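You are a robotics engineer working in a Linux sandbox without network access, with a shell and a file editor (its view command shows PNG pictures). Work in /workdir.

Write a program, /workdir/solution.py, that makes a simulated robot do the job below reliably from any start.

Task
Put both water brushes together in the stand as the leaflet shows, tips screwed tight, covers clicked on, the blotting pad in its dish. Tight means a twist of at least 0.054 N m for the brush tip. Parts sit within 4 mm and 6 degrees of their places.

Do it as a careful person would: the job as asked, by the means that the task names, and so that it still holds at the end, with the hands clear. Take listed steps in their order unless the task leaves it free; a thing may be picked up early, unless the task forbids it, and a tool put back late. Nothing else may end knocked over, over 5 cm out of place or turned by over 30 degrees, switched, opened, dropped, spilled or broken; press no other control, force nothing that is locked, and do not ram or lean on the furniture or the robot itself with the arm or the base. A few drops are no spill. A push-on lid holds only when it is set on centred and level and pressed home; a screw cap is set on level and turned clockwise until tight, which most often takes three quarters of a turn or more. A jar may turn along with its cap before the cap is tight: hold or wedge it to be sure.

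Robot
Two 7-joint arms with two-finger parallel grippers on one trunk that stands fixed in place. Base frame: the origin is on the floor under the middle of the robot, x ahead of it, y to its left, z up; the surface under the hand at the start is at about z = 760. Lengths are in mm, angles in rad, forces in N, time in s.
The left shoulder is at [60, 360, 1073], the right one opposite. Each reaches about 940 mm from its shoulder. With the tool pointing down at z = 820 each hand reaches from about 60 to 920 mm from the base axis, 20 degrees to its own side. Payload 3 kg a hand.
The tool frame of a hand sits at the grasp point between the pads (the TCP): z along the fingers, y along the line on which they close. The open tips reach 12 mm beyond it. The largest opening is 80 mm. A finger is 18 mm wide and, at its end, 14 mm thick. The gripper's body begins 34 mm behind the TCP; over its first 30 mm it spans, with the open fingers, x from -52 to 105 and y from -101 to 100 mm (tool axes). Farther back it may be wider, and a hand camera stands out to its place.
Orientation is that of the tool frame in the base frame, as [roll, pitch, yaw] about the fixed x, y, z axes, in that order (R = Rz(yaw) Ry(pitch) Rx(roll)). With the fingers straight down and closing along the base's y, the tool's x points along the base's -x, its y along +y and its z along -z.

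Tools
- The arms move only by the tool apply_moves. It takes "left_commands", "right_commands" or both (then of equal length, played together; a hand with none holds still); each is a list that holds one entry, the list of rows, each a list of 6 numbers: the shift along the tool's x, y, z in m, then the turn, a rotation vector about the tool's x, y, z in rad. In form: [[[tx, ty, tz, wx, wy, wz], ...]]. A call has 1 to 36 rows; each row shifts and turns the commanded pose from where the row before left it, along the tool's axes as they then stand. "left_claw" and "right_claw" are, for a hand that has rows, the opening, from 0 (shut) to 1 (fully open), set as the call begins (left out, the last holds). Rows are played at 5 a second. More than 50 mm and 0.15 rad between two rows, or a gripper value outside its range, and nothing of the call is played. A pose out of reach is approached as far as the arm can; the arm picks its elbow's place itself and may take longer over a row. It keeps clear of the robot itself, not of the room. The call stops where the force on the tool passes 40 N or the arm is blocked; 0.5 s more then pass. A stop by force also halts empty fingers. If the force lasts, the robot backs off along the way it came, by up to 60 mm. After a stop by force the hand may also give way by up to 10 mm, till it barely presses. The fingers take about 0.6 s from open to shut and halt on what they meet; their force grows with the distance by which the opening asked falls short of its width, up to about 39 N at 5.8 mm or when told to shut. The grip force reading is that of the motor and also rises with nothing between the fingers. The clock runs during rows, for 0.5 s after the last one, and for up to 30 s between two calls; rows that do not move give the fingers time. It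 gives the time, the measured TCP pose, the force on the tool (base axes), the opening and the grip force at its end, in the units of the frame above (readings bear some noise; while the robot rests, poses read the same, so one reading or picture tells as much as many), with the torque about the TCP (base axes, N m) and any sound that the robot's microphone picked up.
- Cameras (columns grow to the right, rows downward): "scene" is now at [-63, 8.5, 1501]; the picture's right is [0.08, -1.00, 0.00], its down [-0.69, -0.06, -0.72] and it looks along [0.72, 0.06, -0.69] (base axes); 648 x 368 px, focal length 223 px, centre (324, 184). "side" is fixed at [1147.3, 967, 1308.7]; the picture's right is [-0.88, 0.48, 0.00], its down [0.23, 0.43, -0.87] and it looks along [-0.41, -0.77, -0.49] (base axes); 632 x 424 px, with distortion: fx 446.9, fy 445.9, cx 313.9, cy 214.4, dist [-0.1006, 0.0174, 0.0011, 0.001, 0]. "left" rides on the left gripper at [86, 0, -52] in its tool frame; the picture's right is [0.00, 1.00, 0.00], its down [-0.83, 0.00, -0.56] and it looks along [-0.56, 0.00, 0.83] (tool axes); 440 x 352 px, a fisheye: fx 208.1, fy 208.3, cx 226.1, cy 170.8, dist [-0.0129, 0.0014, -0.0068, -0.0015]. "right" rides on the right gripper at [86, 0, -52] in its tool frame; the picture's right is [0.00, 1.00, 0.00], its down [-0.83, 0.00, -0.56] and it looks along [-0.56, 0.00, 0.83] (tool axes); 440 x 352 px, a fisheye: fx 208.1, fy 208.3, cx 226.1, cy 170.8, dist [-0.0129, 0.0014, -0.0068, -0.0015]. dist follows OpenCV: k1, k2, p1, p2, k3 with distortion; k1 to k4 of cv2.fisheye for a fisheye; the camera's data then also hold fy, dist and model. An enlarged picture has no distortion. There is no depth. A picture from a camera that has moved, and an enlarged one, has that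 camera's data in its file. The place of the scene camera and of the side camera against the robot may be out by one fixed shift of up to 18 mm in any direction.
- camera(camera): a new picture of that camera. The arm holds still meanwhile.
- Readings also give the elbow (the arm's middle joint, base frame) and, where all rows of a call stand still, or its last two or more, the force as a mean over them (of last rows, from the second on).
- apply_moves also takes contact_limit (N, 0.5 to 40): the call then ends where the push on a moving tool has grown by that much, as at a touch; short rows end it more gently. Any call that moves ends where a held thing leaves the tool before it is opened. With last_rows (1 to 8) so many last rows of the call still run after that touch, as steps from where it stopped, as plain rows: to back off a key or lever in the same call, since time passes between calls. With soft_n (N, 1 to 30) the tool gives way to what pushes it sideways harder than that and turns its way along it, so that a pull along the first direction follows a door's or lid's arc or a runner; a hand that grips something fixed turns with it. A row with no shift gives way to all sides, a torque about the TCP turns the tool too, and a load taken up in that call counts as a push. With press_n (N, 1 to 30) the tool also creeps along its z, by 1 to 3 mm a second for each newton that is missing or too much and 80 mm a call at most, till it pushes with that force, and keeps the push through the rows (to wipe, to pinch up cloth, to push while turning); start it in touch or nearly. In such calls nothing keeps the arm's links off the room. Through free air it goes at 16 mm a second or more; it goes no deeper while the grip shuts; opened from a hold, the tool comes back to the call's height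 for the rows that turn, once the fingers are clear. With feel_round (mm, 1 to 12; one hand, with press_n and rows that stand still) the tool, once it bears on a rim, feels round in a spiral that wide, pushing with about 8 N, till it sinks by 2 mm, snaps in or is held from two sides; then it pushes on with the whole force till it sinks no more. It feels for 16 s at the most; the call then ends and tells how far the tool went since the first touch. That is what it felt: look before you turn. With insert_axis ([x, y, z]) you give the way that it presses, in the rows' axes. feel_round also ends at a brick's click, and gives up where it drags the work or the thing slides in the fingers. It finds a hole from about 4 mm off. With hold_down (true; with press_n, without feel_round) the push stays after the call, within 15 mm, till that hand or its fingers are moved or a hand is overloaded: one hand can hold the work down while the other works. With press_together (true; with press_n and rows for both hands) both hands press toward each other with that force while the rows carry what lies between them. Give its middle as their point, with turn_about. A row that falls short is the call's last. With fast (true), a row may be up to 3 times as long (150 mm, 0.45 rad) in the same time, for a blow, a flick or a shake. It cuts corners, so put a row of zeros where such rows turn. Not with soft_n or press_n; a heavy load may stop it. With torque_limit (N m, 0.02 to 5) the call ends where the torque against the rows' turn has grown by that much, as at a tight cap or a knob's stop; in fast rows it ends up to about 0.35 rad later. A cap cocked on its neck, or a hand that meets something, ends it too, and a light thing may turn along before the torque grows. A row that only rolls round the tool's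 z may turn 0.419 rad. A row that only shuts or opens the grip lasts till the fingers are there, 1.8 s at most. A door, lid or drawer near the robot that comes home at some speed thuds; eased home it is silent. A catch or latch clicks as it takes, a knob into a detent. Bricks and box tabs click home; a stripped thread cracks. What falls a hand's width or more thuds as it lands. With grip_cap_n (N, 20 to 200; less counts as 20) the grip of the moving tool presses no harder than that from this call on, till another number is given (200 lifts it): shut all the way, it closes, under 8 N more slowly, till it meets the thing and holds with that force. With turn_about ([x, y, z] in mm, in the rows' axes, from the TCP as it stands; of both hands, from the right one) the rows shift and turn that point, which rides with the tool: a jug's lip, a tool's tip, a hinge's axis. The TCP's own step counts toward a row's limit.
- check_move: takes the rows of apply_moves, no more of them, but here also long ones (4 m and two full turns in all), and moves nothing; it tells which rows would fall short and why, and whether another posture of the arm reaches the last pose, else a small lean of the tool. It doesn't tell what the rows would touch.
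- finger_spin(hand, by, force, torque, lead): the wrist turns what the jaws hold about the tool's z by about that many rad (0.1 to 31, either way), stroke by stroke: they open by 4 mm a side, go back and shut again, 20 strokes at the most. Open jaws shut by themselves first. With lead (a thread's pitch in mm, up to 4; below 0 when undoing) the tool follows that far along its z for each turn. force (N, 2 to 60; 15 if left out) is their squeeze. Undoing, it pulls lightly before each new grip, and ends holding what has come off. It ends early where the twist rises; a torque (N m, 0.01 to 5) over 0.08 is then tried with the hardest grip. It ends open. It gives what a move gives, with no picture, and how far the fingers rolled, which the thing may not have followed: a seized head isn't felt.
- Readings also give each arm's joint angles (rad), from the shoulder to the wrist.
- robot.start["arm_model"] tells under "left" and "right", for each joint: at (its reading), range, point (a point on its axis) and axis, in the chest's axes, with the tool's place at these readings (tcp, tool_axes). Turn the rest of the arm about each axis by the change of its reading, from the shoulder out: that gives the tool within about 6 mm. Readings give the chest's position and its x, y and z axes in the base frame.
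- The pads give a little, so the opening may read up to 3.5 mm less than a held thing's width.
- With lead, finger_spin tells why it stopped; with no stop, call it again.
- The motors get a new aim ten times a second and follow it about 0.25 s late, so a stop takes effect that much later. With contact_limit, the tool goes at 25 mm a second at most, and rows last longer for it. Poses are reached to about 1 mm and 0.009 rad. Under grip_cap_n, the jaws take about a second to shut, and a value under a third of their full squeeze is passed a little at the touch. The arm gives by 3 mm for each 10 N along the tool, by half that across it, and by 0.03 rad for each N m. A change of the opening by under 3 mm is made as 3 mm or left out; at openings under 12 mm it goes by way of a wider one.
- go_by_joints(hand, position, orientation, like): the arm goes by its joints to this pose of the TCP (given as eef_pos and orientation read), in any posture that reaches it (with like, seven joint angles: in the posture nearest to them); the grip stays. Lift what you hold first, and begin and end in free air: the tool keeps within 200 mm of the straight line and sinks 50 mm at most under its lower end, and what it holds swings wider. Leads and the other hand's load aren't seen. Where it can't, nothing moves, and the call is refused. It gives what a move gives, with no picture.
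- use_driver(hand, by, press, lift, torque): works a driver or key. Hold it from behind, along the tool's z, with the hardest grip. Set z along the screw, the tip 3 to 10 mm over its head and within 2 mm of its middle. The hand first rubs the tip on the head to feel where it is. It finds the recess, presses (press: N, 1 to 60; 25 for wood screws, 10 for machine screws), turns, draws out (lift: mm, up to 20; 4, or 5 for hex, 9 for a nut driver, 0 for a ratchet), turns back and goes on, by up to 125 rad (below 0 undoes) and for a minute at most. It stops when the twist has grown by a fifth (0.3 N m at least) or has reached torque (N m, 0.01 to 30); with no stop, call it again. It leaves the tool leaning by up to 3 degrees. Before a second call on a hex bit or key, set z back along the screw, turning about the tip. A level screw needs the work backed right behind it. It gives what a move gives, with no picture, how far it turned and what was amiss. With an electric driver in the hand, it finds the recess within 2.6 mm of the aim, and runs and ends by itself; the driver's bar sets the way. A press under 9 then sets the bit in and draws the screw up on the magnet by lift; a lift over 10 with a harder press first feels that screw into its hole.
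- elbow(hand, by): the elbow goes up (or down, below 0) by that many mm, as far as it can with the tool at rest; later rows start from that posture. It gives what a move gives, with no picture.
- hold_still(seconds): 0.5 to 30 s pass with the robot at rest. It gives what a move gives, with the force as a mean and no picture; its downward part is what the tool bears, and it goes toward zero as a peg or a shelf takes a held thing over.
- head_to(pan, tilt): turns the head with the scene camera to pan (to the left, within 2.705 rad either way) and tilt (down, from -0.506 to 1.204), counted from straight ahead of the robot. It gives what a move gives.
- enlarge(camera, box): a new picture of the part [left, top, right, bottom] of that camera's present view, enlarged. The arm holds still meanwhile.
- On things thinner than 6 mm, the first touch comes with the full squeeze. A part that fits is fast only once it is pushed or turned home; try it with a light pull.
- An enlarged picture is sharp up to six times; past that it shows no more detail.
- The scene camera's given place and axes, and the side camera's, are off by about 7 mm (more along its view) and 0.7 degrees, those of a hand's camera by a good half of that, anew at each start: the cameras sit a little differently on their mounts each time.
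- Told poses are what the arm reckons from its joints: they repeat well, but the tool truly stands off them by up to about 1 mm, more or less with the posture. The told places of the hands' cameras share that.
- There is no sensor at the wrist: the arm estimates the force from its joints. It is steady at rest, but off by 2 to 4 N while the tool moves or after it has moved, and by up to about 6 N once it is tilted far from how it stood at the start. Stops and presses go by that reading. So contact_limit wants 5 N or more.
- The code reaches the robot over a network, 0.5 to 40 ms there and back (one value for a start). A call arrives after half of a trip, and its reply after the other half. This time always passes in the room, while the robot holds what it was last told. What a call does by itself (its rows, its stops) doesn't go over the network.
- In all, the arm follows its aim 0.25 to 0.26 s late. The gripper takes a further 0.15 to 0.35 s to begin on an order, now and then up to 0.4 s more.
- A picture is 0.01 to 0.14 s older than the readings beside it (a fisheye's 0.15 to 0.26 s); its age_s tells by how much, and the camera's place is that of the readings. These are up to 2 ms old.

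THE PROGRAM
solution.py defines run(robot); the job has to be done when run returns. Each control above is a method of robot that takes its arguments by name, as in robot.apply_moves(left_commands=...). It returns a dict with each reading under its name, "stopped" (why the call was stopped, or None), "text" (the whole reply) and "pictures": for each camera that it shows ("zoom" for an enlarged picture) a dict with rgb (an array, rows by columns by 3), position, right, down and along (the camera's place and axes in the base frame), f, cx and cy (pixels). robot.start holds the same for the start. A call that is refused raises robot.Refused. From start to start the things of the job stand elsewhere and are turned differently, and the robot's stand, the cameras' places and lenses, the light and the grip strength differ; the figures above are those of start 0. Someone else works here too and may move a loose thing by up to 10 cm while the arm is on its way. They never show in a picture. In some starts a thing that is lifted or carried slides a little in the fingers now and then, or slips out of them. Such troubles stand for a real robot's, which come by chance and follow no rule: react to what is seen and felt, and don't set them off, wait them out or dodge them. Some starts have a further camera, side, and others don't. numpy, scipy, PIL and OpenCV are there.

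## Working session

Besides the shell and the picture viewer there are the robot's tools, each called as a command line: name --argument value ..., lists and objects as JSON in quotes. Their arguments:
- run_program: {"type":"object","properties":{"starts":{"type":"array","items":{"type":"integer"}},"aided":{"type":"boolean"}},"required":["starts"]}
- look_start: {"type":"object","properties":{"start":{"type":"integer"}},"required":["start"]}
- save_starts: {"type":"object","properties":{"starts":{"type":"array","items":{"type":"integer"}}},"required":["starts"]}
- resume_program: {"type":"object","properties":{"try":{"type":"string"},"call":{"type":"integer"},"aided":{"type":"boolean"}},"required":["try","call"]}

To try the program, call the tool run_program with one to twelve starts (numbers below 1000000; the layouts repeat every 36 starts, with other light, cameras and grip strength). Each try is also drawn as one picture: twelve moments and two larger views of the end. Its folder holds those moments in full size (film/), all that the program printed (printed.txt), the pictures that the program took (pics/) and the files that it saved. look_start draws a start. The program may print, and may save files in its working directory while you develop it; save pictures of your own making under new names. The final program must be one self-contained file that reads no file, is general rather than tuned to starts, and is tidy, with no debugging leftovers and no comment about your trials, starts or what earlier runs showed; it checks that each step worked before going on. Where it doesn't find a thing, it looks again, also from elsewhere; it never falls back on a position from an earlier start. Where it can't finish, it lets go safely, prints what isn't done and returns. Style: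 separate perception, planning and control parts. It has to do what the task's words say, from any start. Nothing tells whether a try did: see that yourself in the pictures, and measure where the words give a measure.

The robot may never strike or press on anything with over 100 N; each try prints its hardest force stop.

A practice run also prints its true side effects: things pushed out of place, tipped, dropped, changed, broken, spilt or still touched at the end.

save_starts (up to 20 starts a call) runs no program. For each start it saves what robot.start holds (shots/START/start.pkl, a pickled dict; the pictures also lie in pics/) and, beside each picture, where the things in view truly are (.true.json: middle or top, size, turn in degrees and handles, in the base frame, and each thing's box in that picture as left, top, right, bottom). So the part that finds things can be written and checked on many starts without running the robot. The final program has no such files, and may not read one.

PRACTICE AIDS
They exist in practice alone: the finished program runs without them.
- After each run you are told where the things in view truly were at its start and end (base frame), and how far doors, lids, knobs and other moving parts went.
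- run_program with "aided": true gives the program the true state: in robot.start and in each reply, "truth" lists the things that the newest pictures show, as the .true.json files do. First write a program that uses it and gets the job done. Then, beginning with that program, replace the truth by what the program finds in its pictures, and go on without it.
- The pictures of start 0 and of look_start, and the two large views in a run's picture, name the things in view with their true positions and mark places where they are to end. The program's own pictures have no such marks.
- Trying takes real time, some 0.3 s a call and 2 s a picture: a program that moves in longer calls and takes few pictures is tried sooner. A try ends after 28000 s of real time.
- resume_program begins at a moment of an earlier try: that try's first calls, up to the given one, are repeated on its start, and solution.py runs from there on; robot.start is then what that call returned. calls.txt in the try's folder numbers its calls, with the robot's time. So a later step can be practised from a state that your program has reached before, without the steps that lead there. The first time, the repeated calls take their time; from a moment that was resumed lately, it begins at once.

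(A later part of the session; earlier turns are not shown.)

```bash
cd /workdir; cat dev/src/e_control.py; sed -n 1,330p dev/src/f_task.py
```

```text
# ======================================================================================
# Control
# ======================================================================================

class Link:
    """Calls the robot and keeps its newest readings."""

    def __init__(self, robot):
        self.robot, self.readings = robot, dict(robot.start)

    def call(self, name, **arguments):
        try:
            reply = getattr(self.robot, name)(**arguments)
        except self.robot.Refused as refusal:
            raise Trouble(f'{name} was refused: {refusal}') from refusal
        self.readings.update(reply)
        return reply

    def enlarge(self, camera, pixels, limits):
        """A picture of the part of a camera's view that holds these pixels."""
        middle = (pixels.min(axis=0) + pixels.max(axis=0)) / 2
        half = min(max(18, np.ptp(pixels, axis=0).max() / 2), min(limits) / 2)
        middle = np.clip(middle, half, np.array(limits) - half)
        box = [int(round(value)) for value in (*(middle - half), *(middle + half))]
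        return self.call('enlarge', camera=camera, box=box)['pictures']['zoom']


class Arm:
    """One arm with its gripper and camera."""

    MAX_ROWS = 36
    REST_ROW = [0.0] * 6

    def __init__(self, link, side):
        start = link.robot.start
        self.link, self.side = link, side
        chest = pose(start['chest position'], np.array(start['chest axes']).T)
        self.planner = Planner(Chain(start['arm_model'][side], chest, -1 if side == 'left' else 1))
        self.lens = start['pictures'][side]
        self.aim = self.tool
        self.told_mount = inverse(self.tool) @ camera_pose(self.lens)
        self.correction = np.eye(4)
        self.balance = None

    def reading(self, name):
        return np.array(self.link.readings[f'{self.side}_{name}'], float)

    @property
    def tool(self):
        return pose(self.reading('eef_pos'), Rotation.from_euler('xyz', self.reading('orientation')).as_matrix())

    @property
    def joints(self):
        return self.reading('joint angles')

    @property
    def opening(self):
        return float(self.reading('gripper_width'))

    @property
    def mount(self):
        return self.told_mount @ self.correction

    def boxes(self):
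        """The links and the hand, for the other arm to keep clear of."""
        links = [Box(pose(middle), np.full(3, radius), radius) for middle, radius in zip(*self.planner.chain.spheres(self.joints))]
        return links + hand_boxes(self.tool, self.opening) + [Box.spanning(self.tool, (-52, -18, -80), (106, 18, -37))]

    def play(self, rows, **options):
        for first in range(0, len(rows), self.MAX_ROWS):
            options[f'{self.side}_commands'] = [rows[first:first + self.MAX_ROWS]]
            reply = self.link.call('apply_moves', **options)
            if reply['stopped']:
                break
        return reply

    def rows_to(self, goal, step):
        distance, angle = difference(self.aim, goal)
        count = max(1, math.ceil(max(distance / step, angle / 0.12)))
        stations = [between(self.aim, goal, k / count) for k in range(count + 1)]
        steps = [inverse(first) @ second for first, second in zip(stations, stations[1:])]
        return [[*(step[:3, 3] / 1000).tolist(), *turn_vector(step[:3, :3]).tolist()] for step in steps]

    def move(self, goal, step=25):
        """A straight move through free air."""
        reply = self.play(self.rows_to(goal, step) + [self.REST_ROW] * 2)
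        self.aim = goal
        if reply['stopped']:
            self.aim = self.tool
            raise Trouble(f'the {self.side} arm was stopped: {reply["stopped"]}')

    def settle(self, goal, tolerance=0.35, step=25):
        """A straight move, corrected until the readings agree with the goal."""
        self.move(goal, step)
        for _ in range(3):
            distance, angle = difference(self.tool, goal)
            if distance < tolerance and angle < tolerance / 70:
                break
            self.aim = self.tool
            self.move(goal, step)

    def touch(self, goal, force=7.0, step=2.0):
        """Moves gently towards a goal; tells whether something was met on the way."""
        reply = self.play(self.rows_to(goal, step), contact_limit=force)
        self.aim = self.tool if reply['stopped'] else goal
        return bool(reply['stopped'])

    def press(self, force):
        """Pushes straight down with a force; tells whether a snap was heard."""
        reply = self.play([self.REST_ROW] * 10, press_n=force, insert_axis=(-self.tool[2, :3]).tolist())
        self.aim = self.tool
        return 'snap' in reply['text'] or 'click' in reply['text']

    def grip(self, opening, **options):
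        options[f'{self.side}_claw'] = opening / FULL_OPENING
        self.play([self.REST_ROW] * 6, **options)

    def swing(self, joints, goal=None):
        """Goes to a posture by the joints; tells whether the robot took the order."""
        if goal is None:
            goal = self.planner.chain.forward(joints)[0][0]
        try:
            reply = self.link.call('go_by_joints', hand=self.side, position=goal[:3, 3].tolist(), like=joints.tolist(),
                                   orientation=roll_pitch_yaw(goal[:3, :3]))
        except Trouble:
            return False
        self.aim = goal
        if reply['stopped']:
            self.aim = self.tool
            raise Trouble(f'the {self.side} arm was stopped: {reply["stopped"]}')
        return True

    def spin(self, angle, **options):
        """Screws what the fingers hold; gives how far they rolled and whether the twist stopped them."""
        reply = self.link.call('finger_spin', hand=self.side, by=angle, **options)
        self.aim = self.tool
        lines = [line for line in reply['text'].splitlines() if line.startswith('fingers rolled')]
        rolled = abs(float(lines[0].split(':')[1].split()[0])) if lines else 0.0
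        return rolled, 'twist' in (reply['stopped'] or '')

    def look(self, points):
        """An enlarged picture that holds these points."""
        self.link.call('hold_still', seconds=0.5)
        local = transform(inverse(self.tool @ self.mount), points)
        radius = np.maximum(np.linalg.norm(local[:, :2], axis=1, keepdims=True), 1e-9)
        pixels = local[:, :2] / radius * np.arctan2(radius, local[:, 2:]) * self.lens['f']
        height, width = self.lens['rgb'].shape[:2]
        picture = self.link.enlarge(self.side, pixels + (self.lens['cx'], self.lens['cy']), (width, height))
        return View(picture, self.correction, self.balance, hand_boxes(self.tool, self.opening))


# ======================================================================================
# The job
# ======================================================================================

# The camera's bearing, its lean from upright and the hand's heading in degrees, and the distance.
CALIBRATION_VIEWS = ((0, 20, 0, 330), (0, 45, 0, 150), (60, 25, 80, 190), (0, 8, 170, 160), (-60, 25, -80, 260))


def slanting(bearing, lean):
    """The direction of a look from a bearing that leans from straight down."""
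    return -level(bearing) * math.sin(lean) - Z * math.cos(lean)


@dataclass
class Hold:
    """A part in a hand, with its pose in the tool frame."""
    arm: Arm
    part: Part
    offset: np.ndarray
    width: float

    @property
    def frame(self):
        return self.arm.tool @ self.offset

    def points(self):
        return transform(self.offset, self.part.shape.vertices()[::3])

    def lost(self):
        return self.arm.opening < self.width - 5.5


class Bench:
    """What is known of the bench, and the ways to look at it and to move over it."""

    ARM_SPACING = 15.0

    def __init__(self, robot):
        self.link = Link(robot)
        self.arms = [Arm(self.link, side) for side in ('left', 'right')]
        self.stand = self.board = self.leaflet = self.hold = None
        self.head_shift, self.head_balance = np.zeros(3), None
        self.parts = [Part(PAD, 'magenta'), *(Part(BARREL, colour) for colour in HOLES),
                      *(Part(TIPS[colour], colour) for colour in HOLES), *(Part(COVER, colour) for colour in HOLES)]

    def part(self, colour, kind):
        return next(part for part in self.parts if (part.colour, part.kind) == (colour, kind))

    def others(self, *without):
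        """The parts that are known to lie or stand somewhere."""
        held = self.hold.part if self.hold else None
        return [part for part in self.parts if part.frame is not None and part is not held and part not in without]

    def below(self, part):
        """The parts in the stand on which a part goes."""
        return [other for other in self.others(part) if other.seated and other.colour == part.colour]

    def screens(self, *without):
        """The things that may hide a part."""
        boxes = stand_boxes(self.stand) + leaflet_boxes(self.leaflet)
        return boxes + [box for part in self.others(*without) for box in part.shape.boxes(part.frame)]

    def boxes(self, *without):
        """Everything that the arms have to keep clear of."""
        if self.leaflet is None:
            return [Box.spanning(np.eye(4), (400, -900, 0), (1400, 900, TABLE_HEIGHT + 200))]
        return bench_boxes(self.board) + self.screens(*without)

    def other(self, arm):
        return self.arms[arm is self.arms[0]]

    def arms_near(self, point):
        return sorted(self.arms, key=lambda arm: np.linalg.norm(arm.planner.chain.shoulder - point))

    # Moving

    def surroundings(self, arm):
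        """Everything that an arm has to keep clear of, the other arm and its load included."""
        other = self.other(arm)
        boxes = other.boxes()
        if self.hold and self.hold.arm is other:
            boxes += self.hold.part.shape.boxes(self.hold.frame)
        return self.boxes() + [box.grown(self.ARM_SPACING) for box in boxes]

    def travel(self, arm, postures, goal=None, alone=True):
        """Swings an arm to the first of some postures to which there is a clear way; tells whether it could."""
        if alone:
            self.rest(self.other(arm))
        load = self.hold.points() if self.hold and self.hold.arm is arm else None
        boxes = self.surroundings(arm)
        for joints in postures:
            for direct in (True, False):
                route = arm.planner.route(arm.joints, joints, arm.opening, load, boxes, direct)
                if route is None:
                    break
                *steps, _ = arm.planner.steps([arm.joints, *route])
                if all(arm.swing(step) for step in steps) and arm.swing(joints, goal):
                    return True
        return False

    def go(self, arm, postures, goal=None, alone=True):
        if not self.travel(arm, postures, goal, alone):
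            raise Trouble(f'the {arm.side} arm has no clear way')

    def rest(self, *arms):
        """Takes arms out of the way, in the order in which they can pass each other."""
        arms = [arm for arm in arms if np.abs(arm.joints - arm.planner.rest).max() > 0.3]
        for arm in [arm for arm in arms if not self.travel(arm, [arm.planner.rest], alone=False)]:
            self.go(arm, [arm.planner.rest], alone=False)

    def aim_camera(self, arm, target, direction, distances, heading=None, without=(), beside=None):
        """Brings a hand's camera to where it sees a target along a direction; tells whether it could.

        With a heading, the camera's side of the hand points as nearly that way as it can.
        With beside, the boxes that the other arm is going to fill, that arm stays where it is.
        """
        alone, screens = beside is None, self.screens(*without)
        boxes = self.boxes() if alone else self.surroundings(arm) + [box.grown(self.ARM_SPACING) for box in beside]
        for distance in distances:
            if any(box.hides(target - direction * distance, target[None] + Z)[0] for box in screens):
                continue
            options = []
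            for goal in viewing_poses(arm.mount, target, direction, distance):
                if goal[2, 2] < -0.45 and arm.planner.hand_gap(goal, FULL_OPENING, boxes) > 18:
                    astray = 0 if heading is None else 4 * angle_between(goal[:3, 0] * (1, 1, 0), level(heading))
                    options += [(cost + astray, joints, goal)
                                for cost, joints in arm.planner.postures(goal, boxes, arm.joints)[:1]]
            options.sort(key=lambda option: option[0])
            if any(self.travel(arm, [joints], goal, alone) for _, joints, goal in options[:3]):
                return True
        return False

    # Looking

    def head_view(self, target, width):
        """An enlarged picture from the head, this many mm wide at the target."""
        self.rest(*self.arms)
        lens = self.link.robot.start['pictures']['scene']
        offset = target - lens['position']
        self.link.call('head_to', pan=heading_of(offset), tilt=math.atan2(-offset[2], np.linalg.norm(offset[:2])))
        self.link.call('hold_still', seconds=0.5)
        size = np.array(lens['rgb'].shape[1::-1])
        half = np.minimum(size / size[0] * lens['f'] * width / 2 / np.linalg.norm(offset), size / 2)
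        box = [int(value) for value in (*(size / 2 - half), *(size / 2 + half))]
        view = View(self.link.call('enlarge', camera='scene', box=box)['pictures']['zoom'], balance=self.head_balance)
        view.frame = shifted(view.frame, self.head_shift)
        return view

    def get_bearings(self):
        """Finds the stand and the leaflet with the head, then measures the stand with each hand."""
        for x, y in ((700, 0), (700, 250), (700, -250), (500, 0)):
            around = pose((x, y, TABLE_HEIGHT + STAND_TO_TABLE))
            view = self.head_view(around[:3, 3], 800)
            score, seen = spot_stand(view, around, 260)
            if score > 0.65:
                break
        else:
            raise Trouble('the stand was not found')
        self.stand = self.board = seen
        self.head_balance = white_balance([view], seen)
        self.leaflet = spot_leaflet(self.head_view(transform(seen, (-40, 260, 40)), 750), seen)
        for arm in self.arms:
            self.calibrate(arm)
        self.head_shift = self.stand[:3, 3] - seen[:3, 3]
        self.leaflet = shifted(self.leaflet, self.head_shift)
        self.measure_leaflet()

    def measure_leaflet(self):
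        """Looks at the leaflet's right end from before and from behind its sheet."""
        arm, views = self.arms[1], []
        for bearings in ((-135, -150, -115), (-60, -75, -90)):
            target = transform(self.leaflet, (80, -12, 70))
            if any(self.aim_camera(arm, target, slanting(bearing * DEG, 42 * DEG), (300, 360)) for bearing in bearings):
                views.append(arm.look(transform(self.leaflet, corners((-15, -15, 0), (205, 15, 200)))))
        fit = fit_leaflet(views, self.leaflet)
        if fit.support > 0.55:
            self.leaflet = fit.frame

    def calibrate(self, arm):
        """Looks at the stand from several sides, to learn where it is and how the hand's camera sits."""
        home = heading_of(arm.planner.chain.shoulder - self.stand[:3, 3])
        for further in (0, 40):
            views, guess = [], self.stand
            for side, lean, heading, distance in CALIBRATION_VIEWS:
                if self.aim_camera(arm, transform(guess, (0, -20, 0)), slanting(home + side * DEG, lean * DEG),
                                   distance + further + np.array([0, 40]), home + heading * DEG):
                    margin = 8 if views else 30
                    views.append(arm.look(transform(guess, corners((-36 - margin, -100 - margin, -5),
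                                                                   (36 + margin, 50 + margin, 0)))))
                    score, seen = spot_stand(views[0], self.stand, 40)
                    guess = seen if score > 0.6 else guess
            fit = calibrate(views, guess)
            if fit.support > 0.6:
                self.stand = self.board = fit.frame
                arm.correction, arm.balance = arm.correction @ fit.correction, white_balance(views, fit.frame)
                return
        raise Trouble(f'the {arm.side} camera did not find the stand')

    def follow_stand(self, frame, tolerance):
        """Takes a new pose of the stand down if it has been moved; tells whether it has."""
        distance, angle = difference(frame, self.stand)
        if distance < tolerance and angle < tolerance * 0.7 * DEG:
            return False
        self.stand = frame
        for part in self.parts:
            if part.seated:
                part.frame = place_of(part, frame)
        return True

    def track_stand(self, view):
        """Looks for the stand in a wide view; tells whether it has been moved."""
        score, seen = spot_stand(view, self.stand, 130)
        if score < 0.5:
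            return False
        seated = [box for part in self.parts if part.seated for box in part.shape.boxes(place_of(part, seen))]
        fit = fit_stand([view], seen, seated, spread=(3, 3, 0, 0, 0, 0.05), reaches=(5, 3, 2))
        return fit.support > 0.55 and self.follow_stand(fit.frame, 5)

    def note(self, view, parts, low, high):
        """Takes down where a wide view shows loose parts, if that is not where they were."""
        known = [part for part in self.others(*parts) if part.seated or part.sure] + labels(self.stand)
        found = spot_parts(view, parts, self.board @ pose(-Z * STAND_TO_BOARD), low, high, known,
                           stand_boxes(self.stand) + leaflet_boxes(self.leaflet))
        known += [Part(part.shape, part.colour, frame) for part, frame in found.items()]
        found |= spot_parts(view, [part for part in parts if part not in found], self.stand, (-70, -150), (70, 90), known, [])
        for part, frame in found.items():
            hub = transform(frame, part.shape.hub)
            if part.frame is None or np.linalg.norm(np.cross(part.hub - hub, unit(hub - view.eye))) > 9:
                part.frame, part.sure = frame, False

    def survey(self):
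        """Looks over the bench with the head."""
        view = self.head_view(transform(self.board, (-10, -30, -STAND_TO_BOARD)), 800)
        self.track_stand(view)
        self.note(view, [part for part in self.parts if not part.seated], (-200, -410), (220, 340))

    def search(self, part):
        """Looks for a part from above with the hands, first near the stand and then further out."""
        for x, y in ((20, -20), (20, 130), (20, -190), (-100, 60), (-100, -140), (160, 60), (160, -140),
                     (0, -380), (170, 260), (170, -360), (300, 0), (0, -560)):
            target = transform(self.board, (x, y, 0))
            for arm in self.arms_near(target):
                home = heading_of(arm.planner.chain.shoulder - target)
                if any(self.aim_camera(arm, target, slanting(home, lean * DEG), (260, 330), home) for lean in (5, 25, 45)):
                    view = arm.look(target + corners((-120, -120, -35), (120, 120, -35)))
                    loose = [other for other in self.parts if other.colour == part.colour and not other.seated]
                    self.note(view, [other for other in loose if other is part or not other.sure],
                              (x - 170, y - 170), (x + 170, y + 170))
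                    break
            if part.frame is not None and self.inspect(part):
                return
        raise Trouble(f'the {part.name} was not found')

    def inspect(self, part):
        """Measures a loose part from two sides; forgets its place if it is not there."""
        axis = heading_of(part.frame[:3, 0 if part.shape is PAD else 2])
        views = []
        for arm in self.arms_near(part.hub):
            home = heading_of(arm.planner.chain.shoulder - part.hub)
            slants = [slanting(axis + bearing * DEG, lean * DEG) for lean in (32, 16)
                      for bearing in (40, -40, 140, -140, 0, 180)] + [slanting(home, lean * DEG) for lean in (5, 25, 45)]
            while slants and len(views) < 2:
                taken = [unit(part.hub - view.eye) for view in views]
                slants = [slant for slant in slants if all(angle_between(slant, other) > 25 * DEG for other in taken)]
                slants.sort(key=lambda slant: sum(slant @ other for other in taken) if taken
                            else slant @ level(home) + 2 * abs(slant[2] + 0.85))
                if slants and self.aim_camera(arm, part.hub, slants.pop(0), (190, 250, 320), without=[part]):
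                    views.append(arm.look(part.extent(12 if part.sure else 24)))
            if views:
                break
        others = [other for other in self.others(part) if other.sure or np.linalg.norm(other.hub - part.hub) > 15]
        screens = [box for other in others if other.sure for box in other.shape.boxes(other.frame)]
        part.frame = measure_lying(views, part, others, stand_boxes(self.stand) + leaflet_boxes(self.leaflet) + screens)
        part.sure = part.frame is not None
        return part.sure

    def locate(self, part):
        """Finds out exactly where a loose part and its neighbours are now."""
        if part.sure and stand_boxes(self.stand)[1].distance(part.hub) < 20 and part.shape is PAD and self.inspect(part):
            return
        for _ in range(2):
            self.survey()
            if part.frame is not None and self.inspect(part):
                break
        else:
            self.search(part)
        for other in self.others(part):
            if not other.sure and np.linalg.norm(other.hub - part.hub) < 45 + other.shape.length / 2:
                rough = other.frame
                if not self.inspect(other):
                    other.frame = rough

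    def misplaced(self, arm, parts):
        """Which seated parts a hand's camera does not see in their places, each with its pose if it shows."""
        outline = transform(self.stand, corners((-42, -115, -16), (42, 58, 0)))
        view = arm.look(np.vstack([outline, *(part.extent(6) for part in parts)]))
        view.screens += hand_boxes(self.other(arm).tool, self.other(arm).opening)
        seated = [box for part in self.others() if part.seated for box in part.shape.boxes(part.frame)]
        stand = fit_stand([view], self.stand, seated, spread=(3, 3, 0, 0, 0, 0.03), reaches=(12, 8, 5, 3, 2))
        if stand.support < 0.45:
            self.track_stand(view)
            return dict.fromkeys(parts)
        self.follow_stand(stand.frame, 2.5)
        wrong = {}
        for part in parts:
            place, below = place_of(part, stand.frame), self.below(part)
            spread = (2, 2, 2, 0.08, 0.08, 0.04) if part.shape is PAD else (0.8, 0.8, 2, 0.02, 0.02, 0)
            fit = fit_part([view], part, place, spread, below + labels(self.stand), self.screens(part, *below))
            distance = np.linalg.norm(transform(fit.frame, part.shape.middle) - transform(place, part.shape.middle))
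            if not fit.credible or distance > 3.5 or angle_between(fit.frame[:3, 2], Z) > 6 * DEG:
                wrong[part] = fit.frame if fit.credible else None
        return wrong

    def confirm(self, parts, watcher=None):
        """Makes sure that parts sit in their places; those that no look shows there count as loose again."""
        wrong = self.misplaced(watcher, parts) if watcher else dict.fromkeys(parts)
        for bearing in (165, 215, 125):
            if not wrong:
                return
            target = transform(self.stand, (0, -20, 40))
            slants = [slanting(heading_of(self.stand[:3, 0]) + bearing * DEG, lean * DEG) for lean in (45, 30)]
            for arm, slant in itertools.product(self.arms_near(target - 100 * slants[0]), slants):
                if self.aim_camera(arm, target, slant, (270, 340), without=self.parts):
                    wrong = self.misplaced(arm, list(wrong))
                    break
        for part, frame in wrong.items():
            if frame is None or part.shape is PAD:
                part.frame, part.sure, part.seated = frame, frame is not None, False
            part.fastened = False
        if wrong:
```

```bash
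cd /workdir; sed -n 331,830p dev/src/f_task.py
```

```text
            raise Trouble(f'the {next(iter(wrong)).name} is not in its place')

    def post_watcher(self, mouth, outlook, above):
        """Brings the free hand's camera to where it sees the seat, and the held part above it, from the side."""
        hold = self.hold
        watcher, part = self.other(hold.arm), hold.part
        below = self.below(part)
        drops = {'tip': (0, 10, 20, 30), 'cover': (25, 35, 45, 55)}.get(part.kind, (-1,))
        seat = mouth + np.vstack([section(10, 10, -drop, count=6) for drop in drops])
        ends = np.vstack([section(10, 10, height, count=6) for height in (0, part.shape.length)])
        sights = [(marks, self.screens(*below) + hand_boxes(tool, hold.width)[:1])
                  for marks, tool in ((seat, outlook), (transform(above @ hold.offset, ends), above))]
        target = (mouth + 2 * sights[1][0].mean(axis=0)) / 3
        home = heading_of(watcher.planner.chain.shoulder - target)
        options = []
        for bearing, lean in itertools.product(np.arange(0, 360, 15) * DEG, (62 * DEG, 50 * DEG, 38 * DEG)):
            direction = slanting(bearing, lean)
            across = abs(direction @ hold.arm.tool[:3, 1])
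            hidden = max(np.any([box.hides(target - 250 * direction, marks) for box in screens], axis=0).mean()
                         for marks, screens in sights)
            if across > 0.45 and hidden < 0.55:
                options.append((3 * hidden - across - 0.3 * math.cos(bearing - home), direction))
        options.sort(key=lambda option: option[0])
        reserved = [Box(shifted(box.frame, (above - outlook)[:3, 3] * share), box.half, box.rounding)
                    for box in hold.arm.boxes() for share in (Z, 1)]
        if any(self.aim_camera(watcher, target, direction, (230, 300), without=below, beside=reserved)
               for _, direction in options[:16]):
            return watcher
        return None

    def look_in_hand(self, views):
        """Measures how the held part sits in the fingers."""
        hold, tool = self.hold, self.hold.arm.tool
        part, guess = hold.part, hold.frame
        if part.shape is PAD:
            guess = max((guess @ symmetry for symmetry in symmetries(PAD)),
                        key=lambda frame: frame[:3, 1] @ tool[:3, 1] - frame[:3, 2] @ tool[:3, 2])
            spread = (3, 0.6, 3, 0.01, 0.1, 0.01)
        else:
            if part.shape.round:
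                guess = pose(guess[:3, 3], axes(guess[:3, 2], np.cross(tool[:3, 1], guess[:3, 2])))
            spread = np.array([2.5, 0.6, 4, 0.01, 0.1, 0])
            if abs(guess[:3, 1] @ tool[:3, 1]) < 0.5:
                spread = spread[[1, 0, 2, 4, 3, 5]]
        pivot = Z * transform(inverse(guess), tool[:3, 3])[2]
        fit = fit_part(views, part, guess, spread, self.others() + labels(self.stand), pivot=pivot)
        if not fit.credible:
            raise Trouble(f'the {part.name} cannot be made out in the fingers')
        hold.offset = nearest_twin(inverse(tool) @ fit.frame, hold.offset, part.shape)


@dataclass
class Reach:
    """How an arm gets to a grasp: the shifts from it on the way in, and the postures at the first of them."""
    arm: Arm
    grasp: Grasp
    way: list
    postures: list
    cost: float


class Job(Bench):
    """The steps of the leaflet."""

    # Taking and shifting

    def choose_grasp(self, part, for_seating, extra=(), without=()):
        """The best reach for a part that an arm can make, or None."""
        boxes = self.boxes(part, *without) + list(extra)
        options = []
        chains = [arm.planner.chain for arm in self.arms]
        for grasp in itertools.islice(clear_grasps(part, boxes, for_seating, chains), 400):
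            if options and (len(options) > 5 or grasp.cost > min(option.cost for option in options) - 1.5):
                break
            tool = part.frame @ inverse(grasp.offset)
            way = way_in(self.arms[0].planner, tool, grasp, part, boxes)
            if way is None or (for_seating and len(way) > 1):
                continue
            for arm in self.arms_near(part.hub):
                entries = arm.planner.entry([*(shifted(tool, shift) for shift in way), tool], boxes, arm.planner.ready)
                if not entries:
                    continue
                seats = [(0,)]
                if for_seating:
                    held = centred(grasp.offset, part.shape, grasp.width)
                    seats = seatings(arm.planner, part, held, grasp.width, self.stand, boxes, entries[0][1], spare=1.5)
                if seats:
                    cost = grasp.cost + 0.5 * (entries[0][0] + seats[0][0]) + len(way) - 1
                    options.append(Reach(arm, grasp, way, [joints for _, joints in entries], cost))
        return min(options, key=lambda option: option.cost, default=None)

    def last_look(self, arm, part):
        """Measures a part from where the hand hovers over it; gives the move from its former pose."""
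        view = arm.look(part.extent(10))
        spread = (1.5, 1.5, 0.3, 0.01, 0.01, 0.05) if part.shape is PAD else (0.3, 2, 1.5, 0.06, 0.01, 0)
        guess = upright_frame(part) if part.shape.round else part.frame
        fit = fit_part([view], part, guess, spread, self.others(part), self.screens(part), part.shape.hub)
        change = fit.frame @ inverse(guess)
        if not fit.credible or np.linalg.norm(transform(change, part.hub) - part.hub) > 4:
            part.sure = False
            raise Trouble(f'the {part.name} is no longer where it was')
        part.frame = change @ part.frame
        if part.shape is COVER and open_at_foot([view], part.frame, self.screens(part)) < -0.5:
            part.frame = end_for_end(part.frame, COVER)
            raise Trouble(f'the {part.name} lies the other way round')
        return change

    def close_on(self, arm, part, grasp, tool):
        """Lowers the open fingers round a part and shuts them. For a shallow grasp they feel for the floor."""
        arm.settle(shifted(tool, Z * 22), 0.5)
        part.sure = False
        shallow = grasp.bite < SURE_BITE
        if arm.touch(shifted(tool, Z * 3)) or arm.touch(shifted(tool, Z * -2.5 * shallow), step=0.8):
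            if arm.tool[2, 3] - tool[2, 3] > min(2.5, grasp.bite + 0.7):
                raise Trouble(f'the fingers met something on their way to the {part.name}')
            arm.move(shifted(arm.tool, Z * (0.3 if shallow else 1.0)))
        arm.grip(0, grip_cap_n=25 if part.shape is PAD else 200)
        hold = Hold(arm, part, centred(inverse(arm.tool) @ part.frame, part.shape, grasp.width), grasp.width)
        if hold.lost() or arm.opening > grasp.width + 2:
            arm.grip(grasp.opening)
            raise Trouble(f'the fingers did not close on the {part.name}')
        self.hold = hold

    def take(self, part, reach):
        """Grips a part where a last look shows it, and comes back the same way."""
        arm, tool = reach.arm, part.frame @ inverse(reach.grasp.offset)
        arm.grip(reach.grasp.opening, grip_cap_n=200)
        self.go(arm, reach.postures, shifted(tool, reach.way[0]))
        passed = reach.way[:1]
        try:
            for shift in reach.way[1:]:
                arm.move(shifted(tool, shift), step=12)
                passed.append(shift)
            seen = self.last_look(arm, part) @ tool
            tool = shifted(seen, Z * (tool - seen)[2, 3])
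            self.close_on(arm, part, reach.grasp, tool)
        finally:
            for shift in reversed(passed):
                arm.move(shifted(tool, shift), step=12)

    def ways_to_lay(self):
        """Free places for the held part, best first: its pose, the tool's, a gap that the hand needs, and postures."""
        hold = self.hold
        arm, part, boxes = hold.arm, hold.part, self.boxes()
        places = resting_places(part, self.board, boxes)[:150]
        for lift, frame in itertools.product((6, 12, 20), places):
            tools = [frame @ symmetry @ inverse(hold.offset) for symmetry in symmetries(part.shape)]
            for tool in sorted(tools, key=lambda tool: tool[2, 2])[:4 if part.shape is PAD else 1]:
                if arm.planner.hand_gap(shifted(tool, Z * lift), hold.width + 12, boxes) > 1:
                    entries = arm.planner.entry([shifted(tool, Z * HOVER), shifted(tool, Z * (lift - 6))], boxes, arm.joints)
                    if entries:
                        yield frame, tool, lift, [joints for _, joints in entries]

    def lay_down(self):
        """Lays the held part on a free place of the board from which it can be taken for seating."""
        hold = self.hold
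        arm, part = hold.arm, hold.part
        brushes = brush_boxes(self.stand) if part.shape.round else []
        options = []
        for frame, tool, lift, postures in itertools.islice(self.ways_to_lay(), 30):
            reach = self.choose_grasp(Part(part.shape, part.colour, frame), True, brushes)
            options.append((lift / 2 + len(options) / 10 + (reach.cost if reach else 50), frame, tool, lift, postures))
            if len(options) > 2 and min(option[0] for option in options) < 9:
                break
        for _, frame, tool, lift, postures in sorted(options, key=lambda option: option[0]):
            if self.travel(arm, postures, shifted(tool, Z * HOVER)):
                arm.move(shifted(tool, Z * (lift + 6)))
                arm.touch(shifted(tool, Z * -4), force=6, step=1.0)
                arm.grip(hold.width + 12)
                part.frame, self.hold = frame, None
                arm.move(shifted(arm.tool, Z * HOVER), step=12)
                return
        raise Trouble(f'there is no place to lay the {part.name}')

    def set_down(self):
        """Lowers the held part onto whatever is below it, and lets go."""
        hold = self.hold
        arm = hold.arm
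        arm.touch(shifted(arm.tool, Z * (TABLE_HEIGHT - arm.tool[2, 3])), force=6)
        arm.grip(hold.width + 12)
        hold.part.frame, self.hold = None, None
        arm.move(shifted(arm.tool, Z * HOVER), step=12)

    def free_hand(self):
        if self.hold:
            try:
                self.lay_down()
            except Trouble:
                self.recover()
                if self.hold:
                    self.set_down()

    def in_the_way(self, part):
        """A loose neighbour that keeps the hands from a part and can itself be taken."""
        near = sorted((other for other in self.others(part) if not other.seated),
                      key=lambda other: np.linalg.norm(other.hub - part.hub))
        near = [other for other in near if np.linalg.norm(other.hub - part.hub) < 130]
        for group in [[other] for other in near] + [near] * (len(near) > 1):
            if self.choose_grasp(part, False, without=group):
                for other in group:
                    if self.choose_grasp(other, False):
                        return other
        raise Trouble(f'the {part.name} cannot be reached')

    def shift(self, part):
        """Brings a located part that lies badly to where it can be taken for seating, or else clears its side."""
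        reach = self.choose_grasp(part, for_seating=False)
        if reach is None:
            part = self.in_the_way(part)
            self.locate(part)
            reach = self.choose_grasp(part, for_seating=False)
        if reach is None:
            raise Trouble(f'the {part.name} cannot be reached')
        self.take(part, reach)
        self.lay_down()

    def fetch(self, part):
        """Takes a part in a grasp that is good for seating it, shifting it first where it has to."""
        self.free_hand()
        for _ in range(4):
            self.locate(part)
            reach = self.choose_grasp(part, for_seating=True)
            if reach is not None:
                self.take(part, reach)
                return
            self.shift(part)
        raise Trouble(f'the {part.name} cannot be taken the right way round')

    def make_room(self, part):
        """Shifts a part that the upright brushes would later keep the hand from."""
        brushes, barrels = brush_boxes(self.stand), [other for other in self.parts if other.shape is BARREL]
        self.free_hand()
        if part.frame is not None and min(box.distance(part.hub + Z * 50) for box in brushes) > 125:
            return
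        for _ in range(3):
            self.locate(part)
            for for_seating in (True, False):
                reach = self.choose_grasp(part, for_seating, brushes, barrels)
                if reach and reach.grasp.cost < 7:
                    return
            self.shift(part)

    # Seating

    def look_past_hand(self, arm, points):
        """A view of points near the holding hand, which may hide some of them."""
        hold = self.hold
        if hold.lost():
            raise Trouble(f'the {hold.part.name} slipped out')
        hold.part.frame = hold.frame
        view = arm.look(points)
        if arm is not hold.arm:
            view.screens += hand_boxes(hold.arm.tool, hold.arm.opening)
        return view

    def measure_seat(self, arm):
        """Where a hand's camera sees the seat of the held part; None if it does not."""
        part = self.hold.part
        carried = part.shape.boxes(self.hold.frame)
        if part.kind in ('pad', 'barrel'):
            low, high = (-112, -10) if part.shape is PAD else (-54, 57)
            view = self.look_past_hand(arm, transform(self.stand, corners((-40, low, -8), (40, high, 0))))
            screens = [box for other in self.others() for box in other.shape.boxes(other.frame)]
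            fit = fit_stand([view], self.stand, screens + carried, spread=(3, 3, 0, 0, 0, 0.02), reaches=(12, 8, 5, 3, 2))
            return seat_of(part, fit.frame) if fit.support > 0.45 else None
        below = self.below(part)
        standing = Part(standing_shape(part.colour, part.kind == 'cover'), part.colour, seat_of(below[0], self.stand))
        view = self.look_past_hand(arm, standing.extent(5))
        height = TIP_SET_ON if part.kind == 'tip' else COVER_HOME
        fit = fit_part([view], standing, standing.frame, (1.2, 1.2, 0, 0.006, 0.006, 0.05),
                       [part, *labels(self.stand)], self.screens(*below) + carried, Z * height)
        return pose(transform(fit.frame, Z * height), self.stand[:3, :3]) if fit.credible else None

    def line_up(self, symmetry, watcher):
        """Lines the held part up over its seat, as its own hand and the watcher see both.

        Gives the tool's pose for seating.
        """
        hold = self.hold
        arm, part = hold.arm, hold.part
        eyes = [arm, watcher] if watcher else [arm]
        outlook, via, *_ = seating_stations(seat_of(part, self.stand) @ symmetry @ inverse(hold.offset), part)
        if difference(arm.tool, outlook)[0] > 10:
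            arm.move(via)
        arm.move(outlook)
        seats = [self.measure_seat(eye) for eye in eyes]
        if seats[-1] is None and self.track_stand(self.look_past_hand(eyes[-1], self.stand[:3, 3] + corners((-150, -150, 0), (150, 150, 0)))):
            raise Trouble('the stand has been moved')
        if all(seat is None for seat in seats):
            raise Trouble(f'the seat of the {part.name} cannot be made out')
        seats = [seat if seat is not None else next(seen for seen in seats if seen is not None) for seat in seats]
        arm.move(via)
        for _ in range(3):
            before = hold.offset
            arm.settle(seating_stations(seats[0] @ symmetry @ inverse(before), part)[2], 1.0)
            part.frame = hold.frame
            views = [self.look_past_hand(eye, part.extent(7)) for eye in eyes]
            for view, seat in zip(views, seats):
                view.frame = shifted(view.frame, (seats[0] - seat)[:3, 3])
            self.look_in_hand(views)
            distance, angle = difference(before, hold.offset)
            if distance < 2 and angle < 2 * DEG:
                break
        return seats[0] @ symmetry @ inverse(hold.offset)

    def lower(self, tool, aside):
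        """Lowers the held part into its seat; tells whether it went down all the way."""
        arm, kind = self.hold.arm, self.hold.part.kind
        tool = shifted(tool, aside)
        arm.settle(shifted(tool, Z * (ENTRY[kind] + 3)), 0.25)
        if not arm.touch(shifted(tool, Z * 5), step=1.5):
            arm.touch(shifted(tool, Z * -3), step=0.8)
        if self.hold.lost():
            raise Trouble(f'the {self.hold.part.name} slipped out')
        return arm.tool[2, 3] - tool[2, 3] < {'pad': 3.5, 'barrel': 4, 'tip': 2.2, 'cover': 4}[kind]

    def seat(self, part):
        """Takes a part and sets it into its seat."""
        if self.hold is None or self.hold.part is not part:
            self.fetch(part)
        hold = self.hold
        arm = hold.arm
        ways = seatings(arm.planner, part, hold.offset, hold.width, self.stand, self.boxes(), arm.joints)
        if not ways:
            self.lay_down()
            raise Trouble(f'the {part.name} sat badly in the fingers')
        symmetry = ways[0][1]
        seat = seat_of(part, self.stand)
        stations = seating_stations(seat @ symmetry @ inverse(hold.offset), part)
        self.go(arm, [joints for _, twin, joints in ways if twin is symmetry], stations[0])
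        watcher = self.post_watcher(transform(seat, Z * ENTRY[part.kind]), stations[0], stations[2])
        for aside in ((0, 0), (0, 0), (0.9, 0), (-0.9, 0)):
            tool = self.line_up(symmetry, watcher)
            if self.lower(tool, np.array([*aside, 0])):
                break
            arm.move(shifted(arm.tool, Z * (tool[2, 3] + ENTRY[part.kind] + 12 - arm.tool[2, 3])), step=6)
        else:
            self.lay_down()
            raise Trouble(f'the {part.name} would not go into its seat')
        if part.kind == 'cover':
            part.fastened = any(arm.press(force) for force in (16, 24, 30))
        self.let_go(part)
        self.confirm([part], watcher)
        self.rest(self.other(arm))

    def let_go(self, part):
        arm = self.hold.arm
        arm.grip(self.hold.width + (7 if part.kind == 'pad' else 11))
        part.frame, part.sure, part.seated, self.hold = seat_of(part, self.stand), True, True, None
        away = Z * 50 if part.kind == 'pad' else -arm.tool[:3, 2] * 45 + Z * 10
        arm.move(shifted(arm.tool, away), step=10)

    # Fastening

    def reach_over(self, place, opening):
        """Brings a hand, fingers down, above a point over the brushes; gives the arm and its pose at the point."""
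        boxes, options = self.boxes(), []
        for arm in self.arms_near(place):
            for heading in np.arange(0, 360, 45) * DEG:
                tool = pose(place, axes(-Z, level(heading)))
                for cost, joints in arm.planner.entry([shifted(tool, Z * 55), tool], boxes, arm.planner.ready)[:1]:
                    options.append((cost + 2 * abs(joints[6] - arm.planner.ready[6]), arm, tool, joints))
        if not options:
            raise Trouble('no hand reaches over the stand')
        _, arm, tool, joints = min(options, key=lambda option: option[0])
        arm.grip(opening, grip_cap_n=200)
        self.go(arm, [joints], shifted(tool, Z * 55))
        return arm, tool

    def see_seated(self, arm, part, spread):
        """Measures a part on its barrel from where the hand is."""
        view = arm.look(part.extent(10))
        below = self.below(part)
        screens = self.screens(part, *below)
        return fit_part([view], part, part.frame, spread, below, screens, part.shape.hub)

    @staticmethod
    def spin_tight(arm, lowest):
        """Turns a tip, a round at a time, until the twist has stopped the hand twice; tells whether it has.

        Between the rounds the hand goes back over the middle of the hole, no deeper than its lowest pose.
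        """
        stops, room = 0, arm.tool[2, 3] - lowest[2, 3]
        for _ in range(10):
            lead = {'lead': THREAD_PITCH} if room > 0.7 else {}
            rolled, tight = arm.spin(2 * math.pi, force=15, torque=0.09, **lead)
            stops = stops + 1 if tight and rolled < 0.3 else int(tight)
            room = np.clip(arm.tool[2, 3] - lowest[2, 3], 0, max(0, room))
            arm.move(shifted(lowest, Z * room))
            if stops == 2:
                return True
        return False

    def screw(self, tip):
        """Screws a tip tight from above, and turns its barrel back to the middle of its play."""
        grip_height = 26.0
        arm, tool = self.reach_over(transform(seat_of(tip, self.stand), Z * grip_height), 28)
        fit = self.see_seated(arm, tip, (1.5, 1.5, 0.7, 0.01, 0.01, 0))
        if not fit.credible:
            self.confirm([tip])
            raise Trouble(f'the {tip.name} cannot be made out from above')
        lowest = shifted(tool, Z * (TIP_HOME - TIP_SET_ON))
        tool = shifted(tool, (transform(fit.frame, Z * 15) - tool[:3, 3]) * (1, 1, 0))
        arm.settle(shifted(tool, Z * 14))
        if arm.touch(tool, step=1.5):
            arm.move(shifted(arm.tool, Z * 2.5))
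        tip.fastened = self.spin_tight(arm, lowest)
        if tip.fastened:
            tip.frame = place_of(tip, self.stand)
            arm.grip(0, grip_cap_n=20)
            arm.move(nudged(arm.tool, [0, 0, 0, 0, 0, -4.5 * DEG]))
        arm.grip(28)
        arm.move(shifted(arm.tool, Z * 55), step=12)
        if not tip.fastened:
            raise Trouble(f'the {tip.name} did not come tight')

    def push_home(self, cover):
        """Presses a cover down with the shut fingers until it clicks."""
        arm, tool = self.reach_over(transform(cover.frame, Z * (COVER.length + FINGER_REACH)), 0)
        arm.settle(shifted(tool, Z * 15))
        arm.touch(shifted(tool, Z * -4), step=1.0)
        cover.fastened = any(arm.press(force) for force in (22, 30))
        arm.move(shifted(arm.tool, Z * 55), step=12)
        if not cover.fastened:
            raise Trouble(f'the {cover.name} did not click')

    # The order of the work

    def recover(self):
        """Notes a part that has slipped out, and gets a hand that is down among the things clear again."""
        self.link.call('hold_still', seconds=1.5)
        if self.hold and self.hold.lost():
            self.hold.part.frame, self.hold.part.sure, self.hold = None, False, None
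        for arm in self.arms:
            if self.leaflet is not None and arm.planner.hand_gap(arm.tool, arm.opening, self.boxes()) < 15:
                arm.aim = arm.tool
                arm.touch(shifted(arm.tool, Z * 50), force=15, step=5)

    def persist(self, step, *arguments, attempts=6):
        """Tries a step several times; a held part gets a new grasp after every second failure."""
        for attempt in range(attempts):
            try:
                if attempt:
                    self.recover()
                    if attempt % 2 == 0:
                        self.free_hand()
                return step(*arguments)
            except Trouble as trouble:
                print(f'Setback: {trouble}.')
                if attempt == attempts - 1:
                    raise

    def fit(self, part):
        if not part.seated:
            self.seat(part)
        if part.kind == 'tip' and not part.fastened:
            self.screw(part)
        if part.kind == 'cover' and not part.fastened:
            self.push_home(part)

    def assemble(self):
        """Fits all parts that are not fitted yet, in the leaflet's order, and looks the result over."""
        for part in self.parts:
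            if part.kind == 'barrel' and not any(other.seated for other in self.parts[1:]):
                for later in self.parts[3:]:
                    with contextlib.suppress(Trouble):
                        self.persist(self.make_room, later, attempts=3)
            self.persist(self.fit, part)
        self.confirm([part for part in self.parts if part.kind in ('pad', 'cover')])

    def work(self):
        self.persist(self.get_bearings)
        self.persist(self.survey)
        self.persist(self.assemble, attempts=2)

    def undone(self):
        return [part.name for part in self.parts
                if not part.seated or (part.kind in ('tip', 'cover') and not part.fastened)]

    def finish(self):
        """Lays down what is still held and takes the hands clear."""
        for step in (self.recover, self.free_hand, lambda: self.rest(*self.arms)):
            try:
                step()
            except Trouble as trouble:
                print(f'While clearing up: {trouble}.')


def run(robot):
    job = Job(robot)
    try:
        job.work()
    except Trouble as trouble:
        print(f'Giving up: {trouble}.')
    finally:
        job.finish()
    print(f'Not done: {", ".join(job.undone())}.' if job.undone() else 'Done.')
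```

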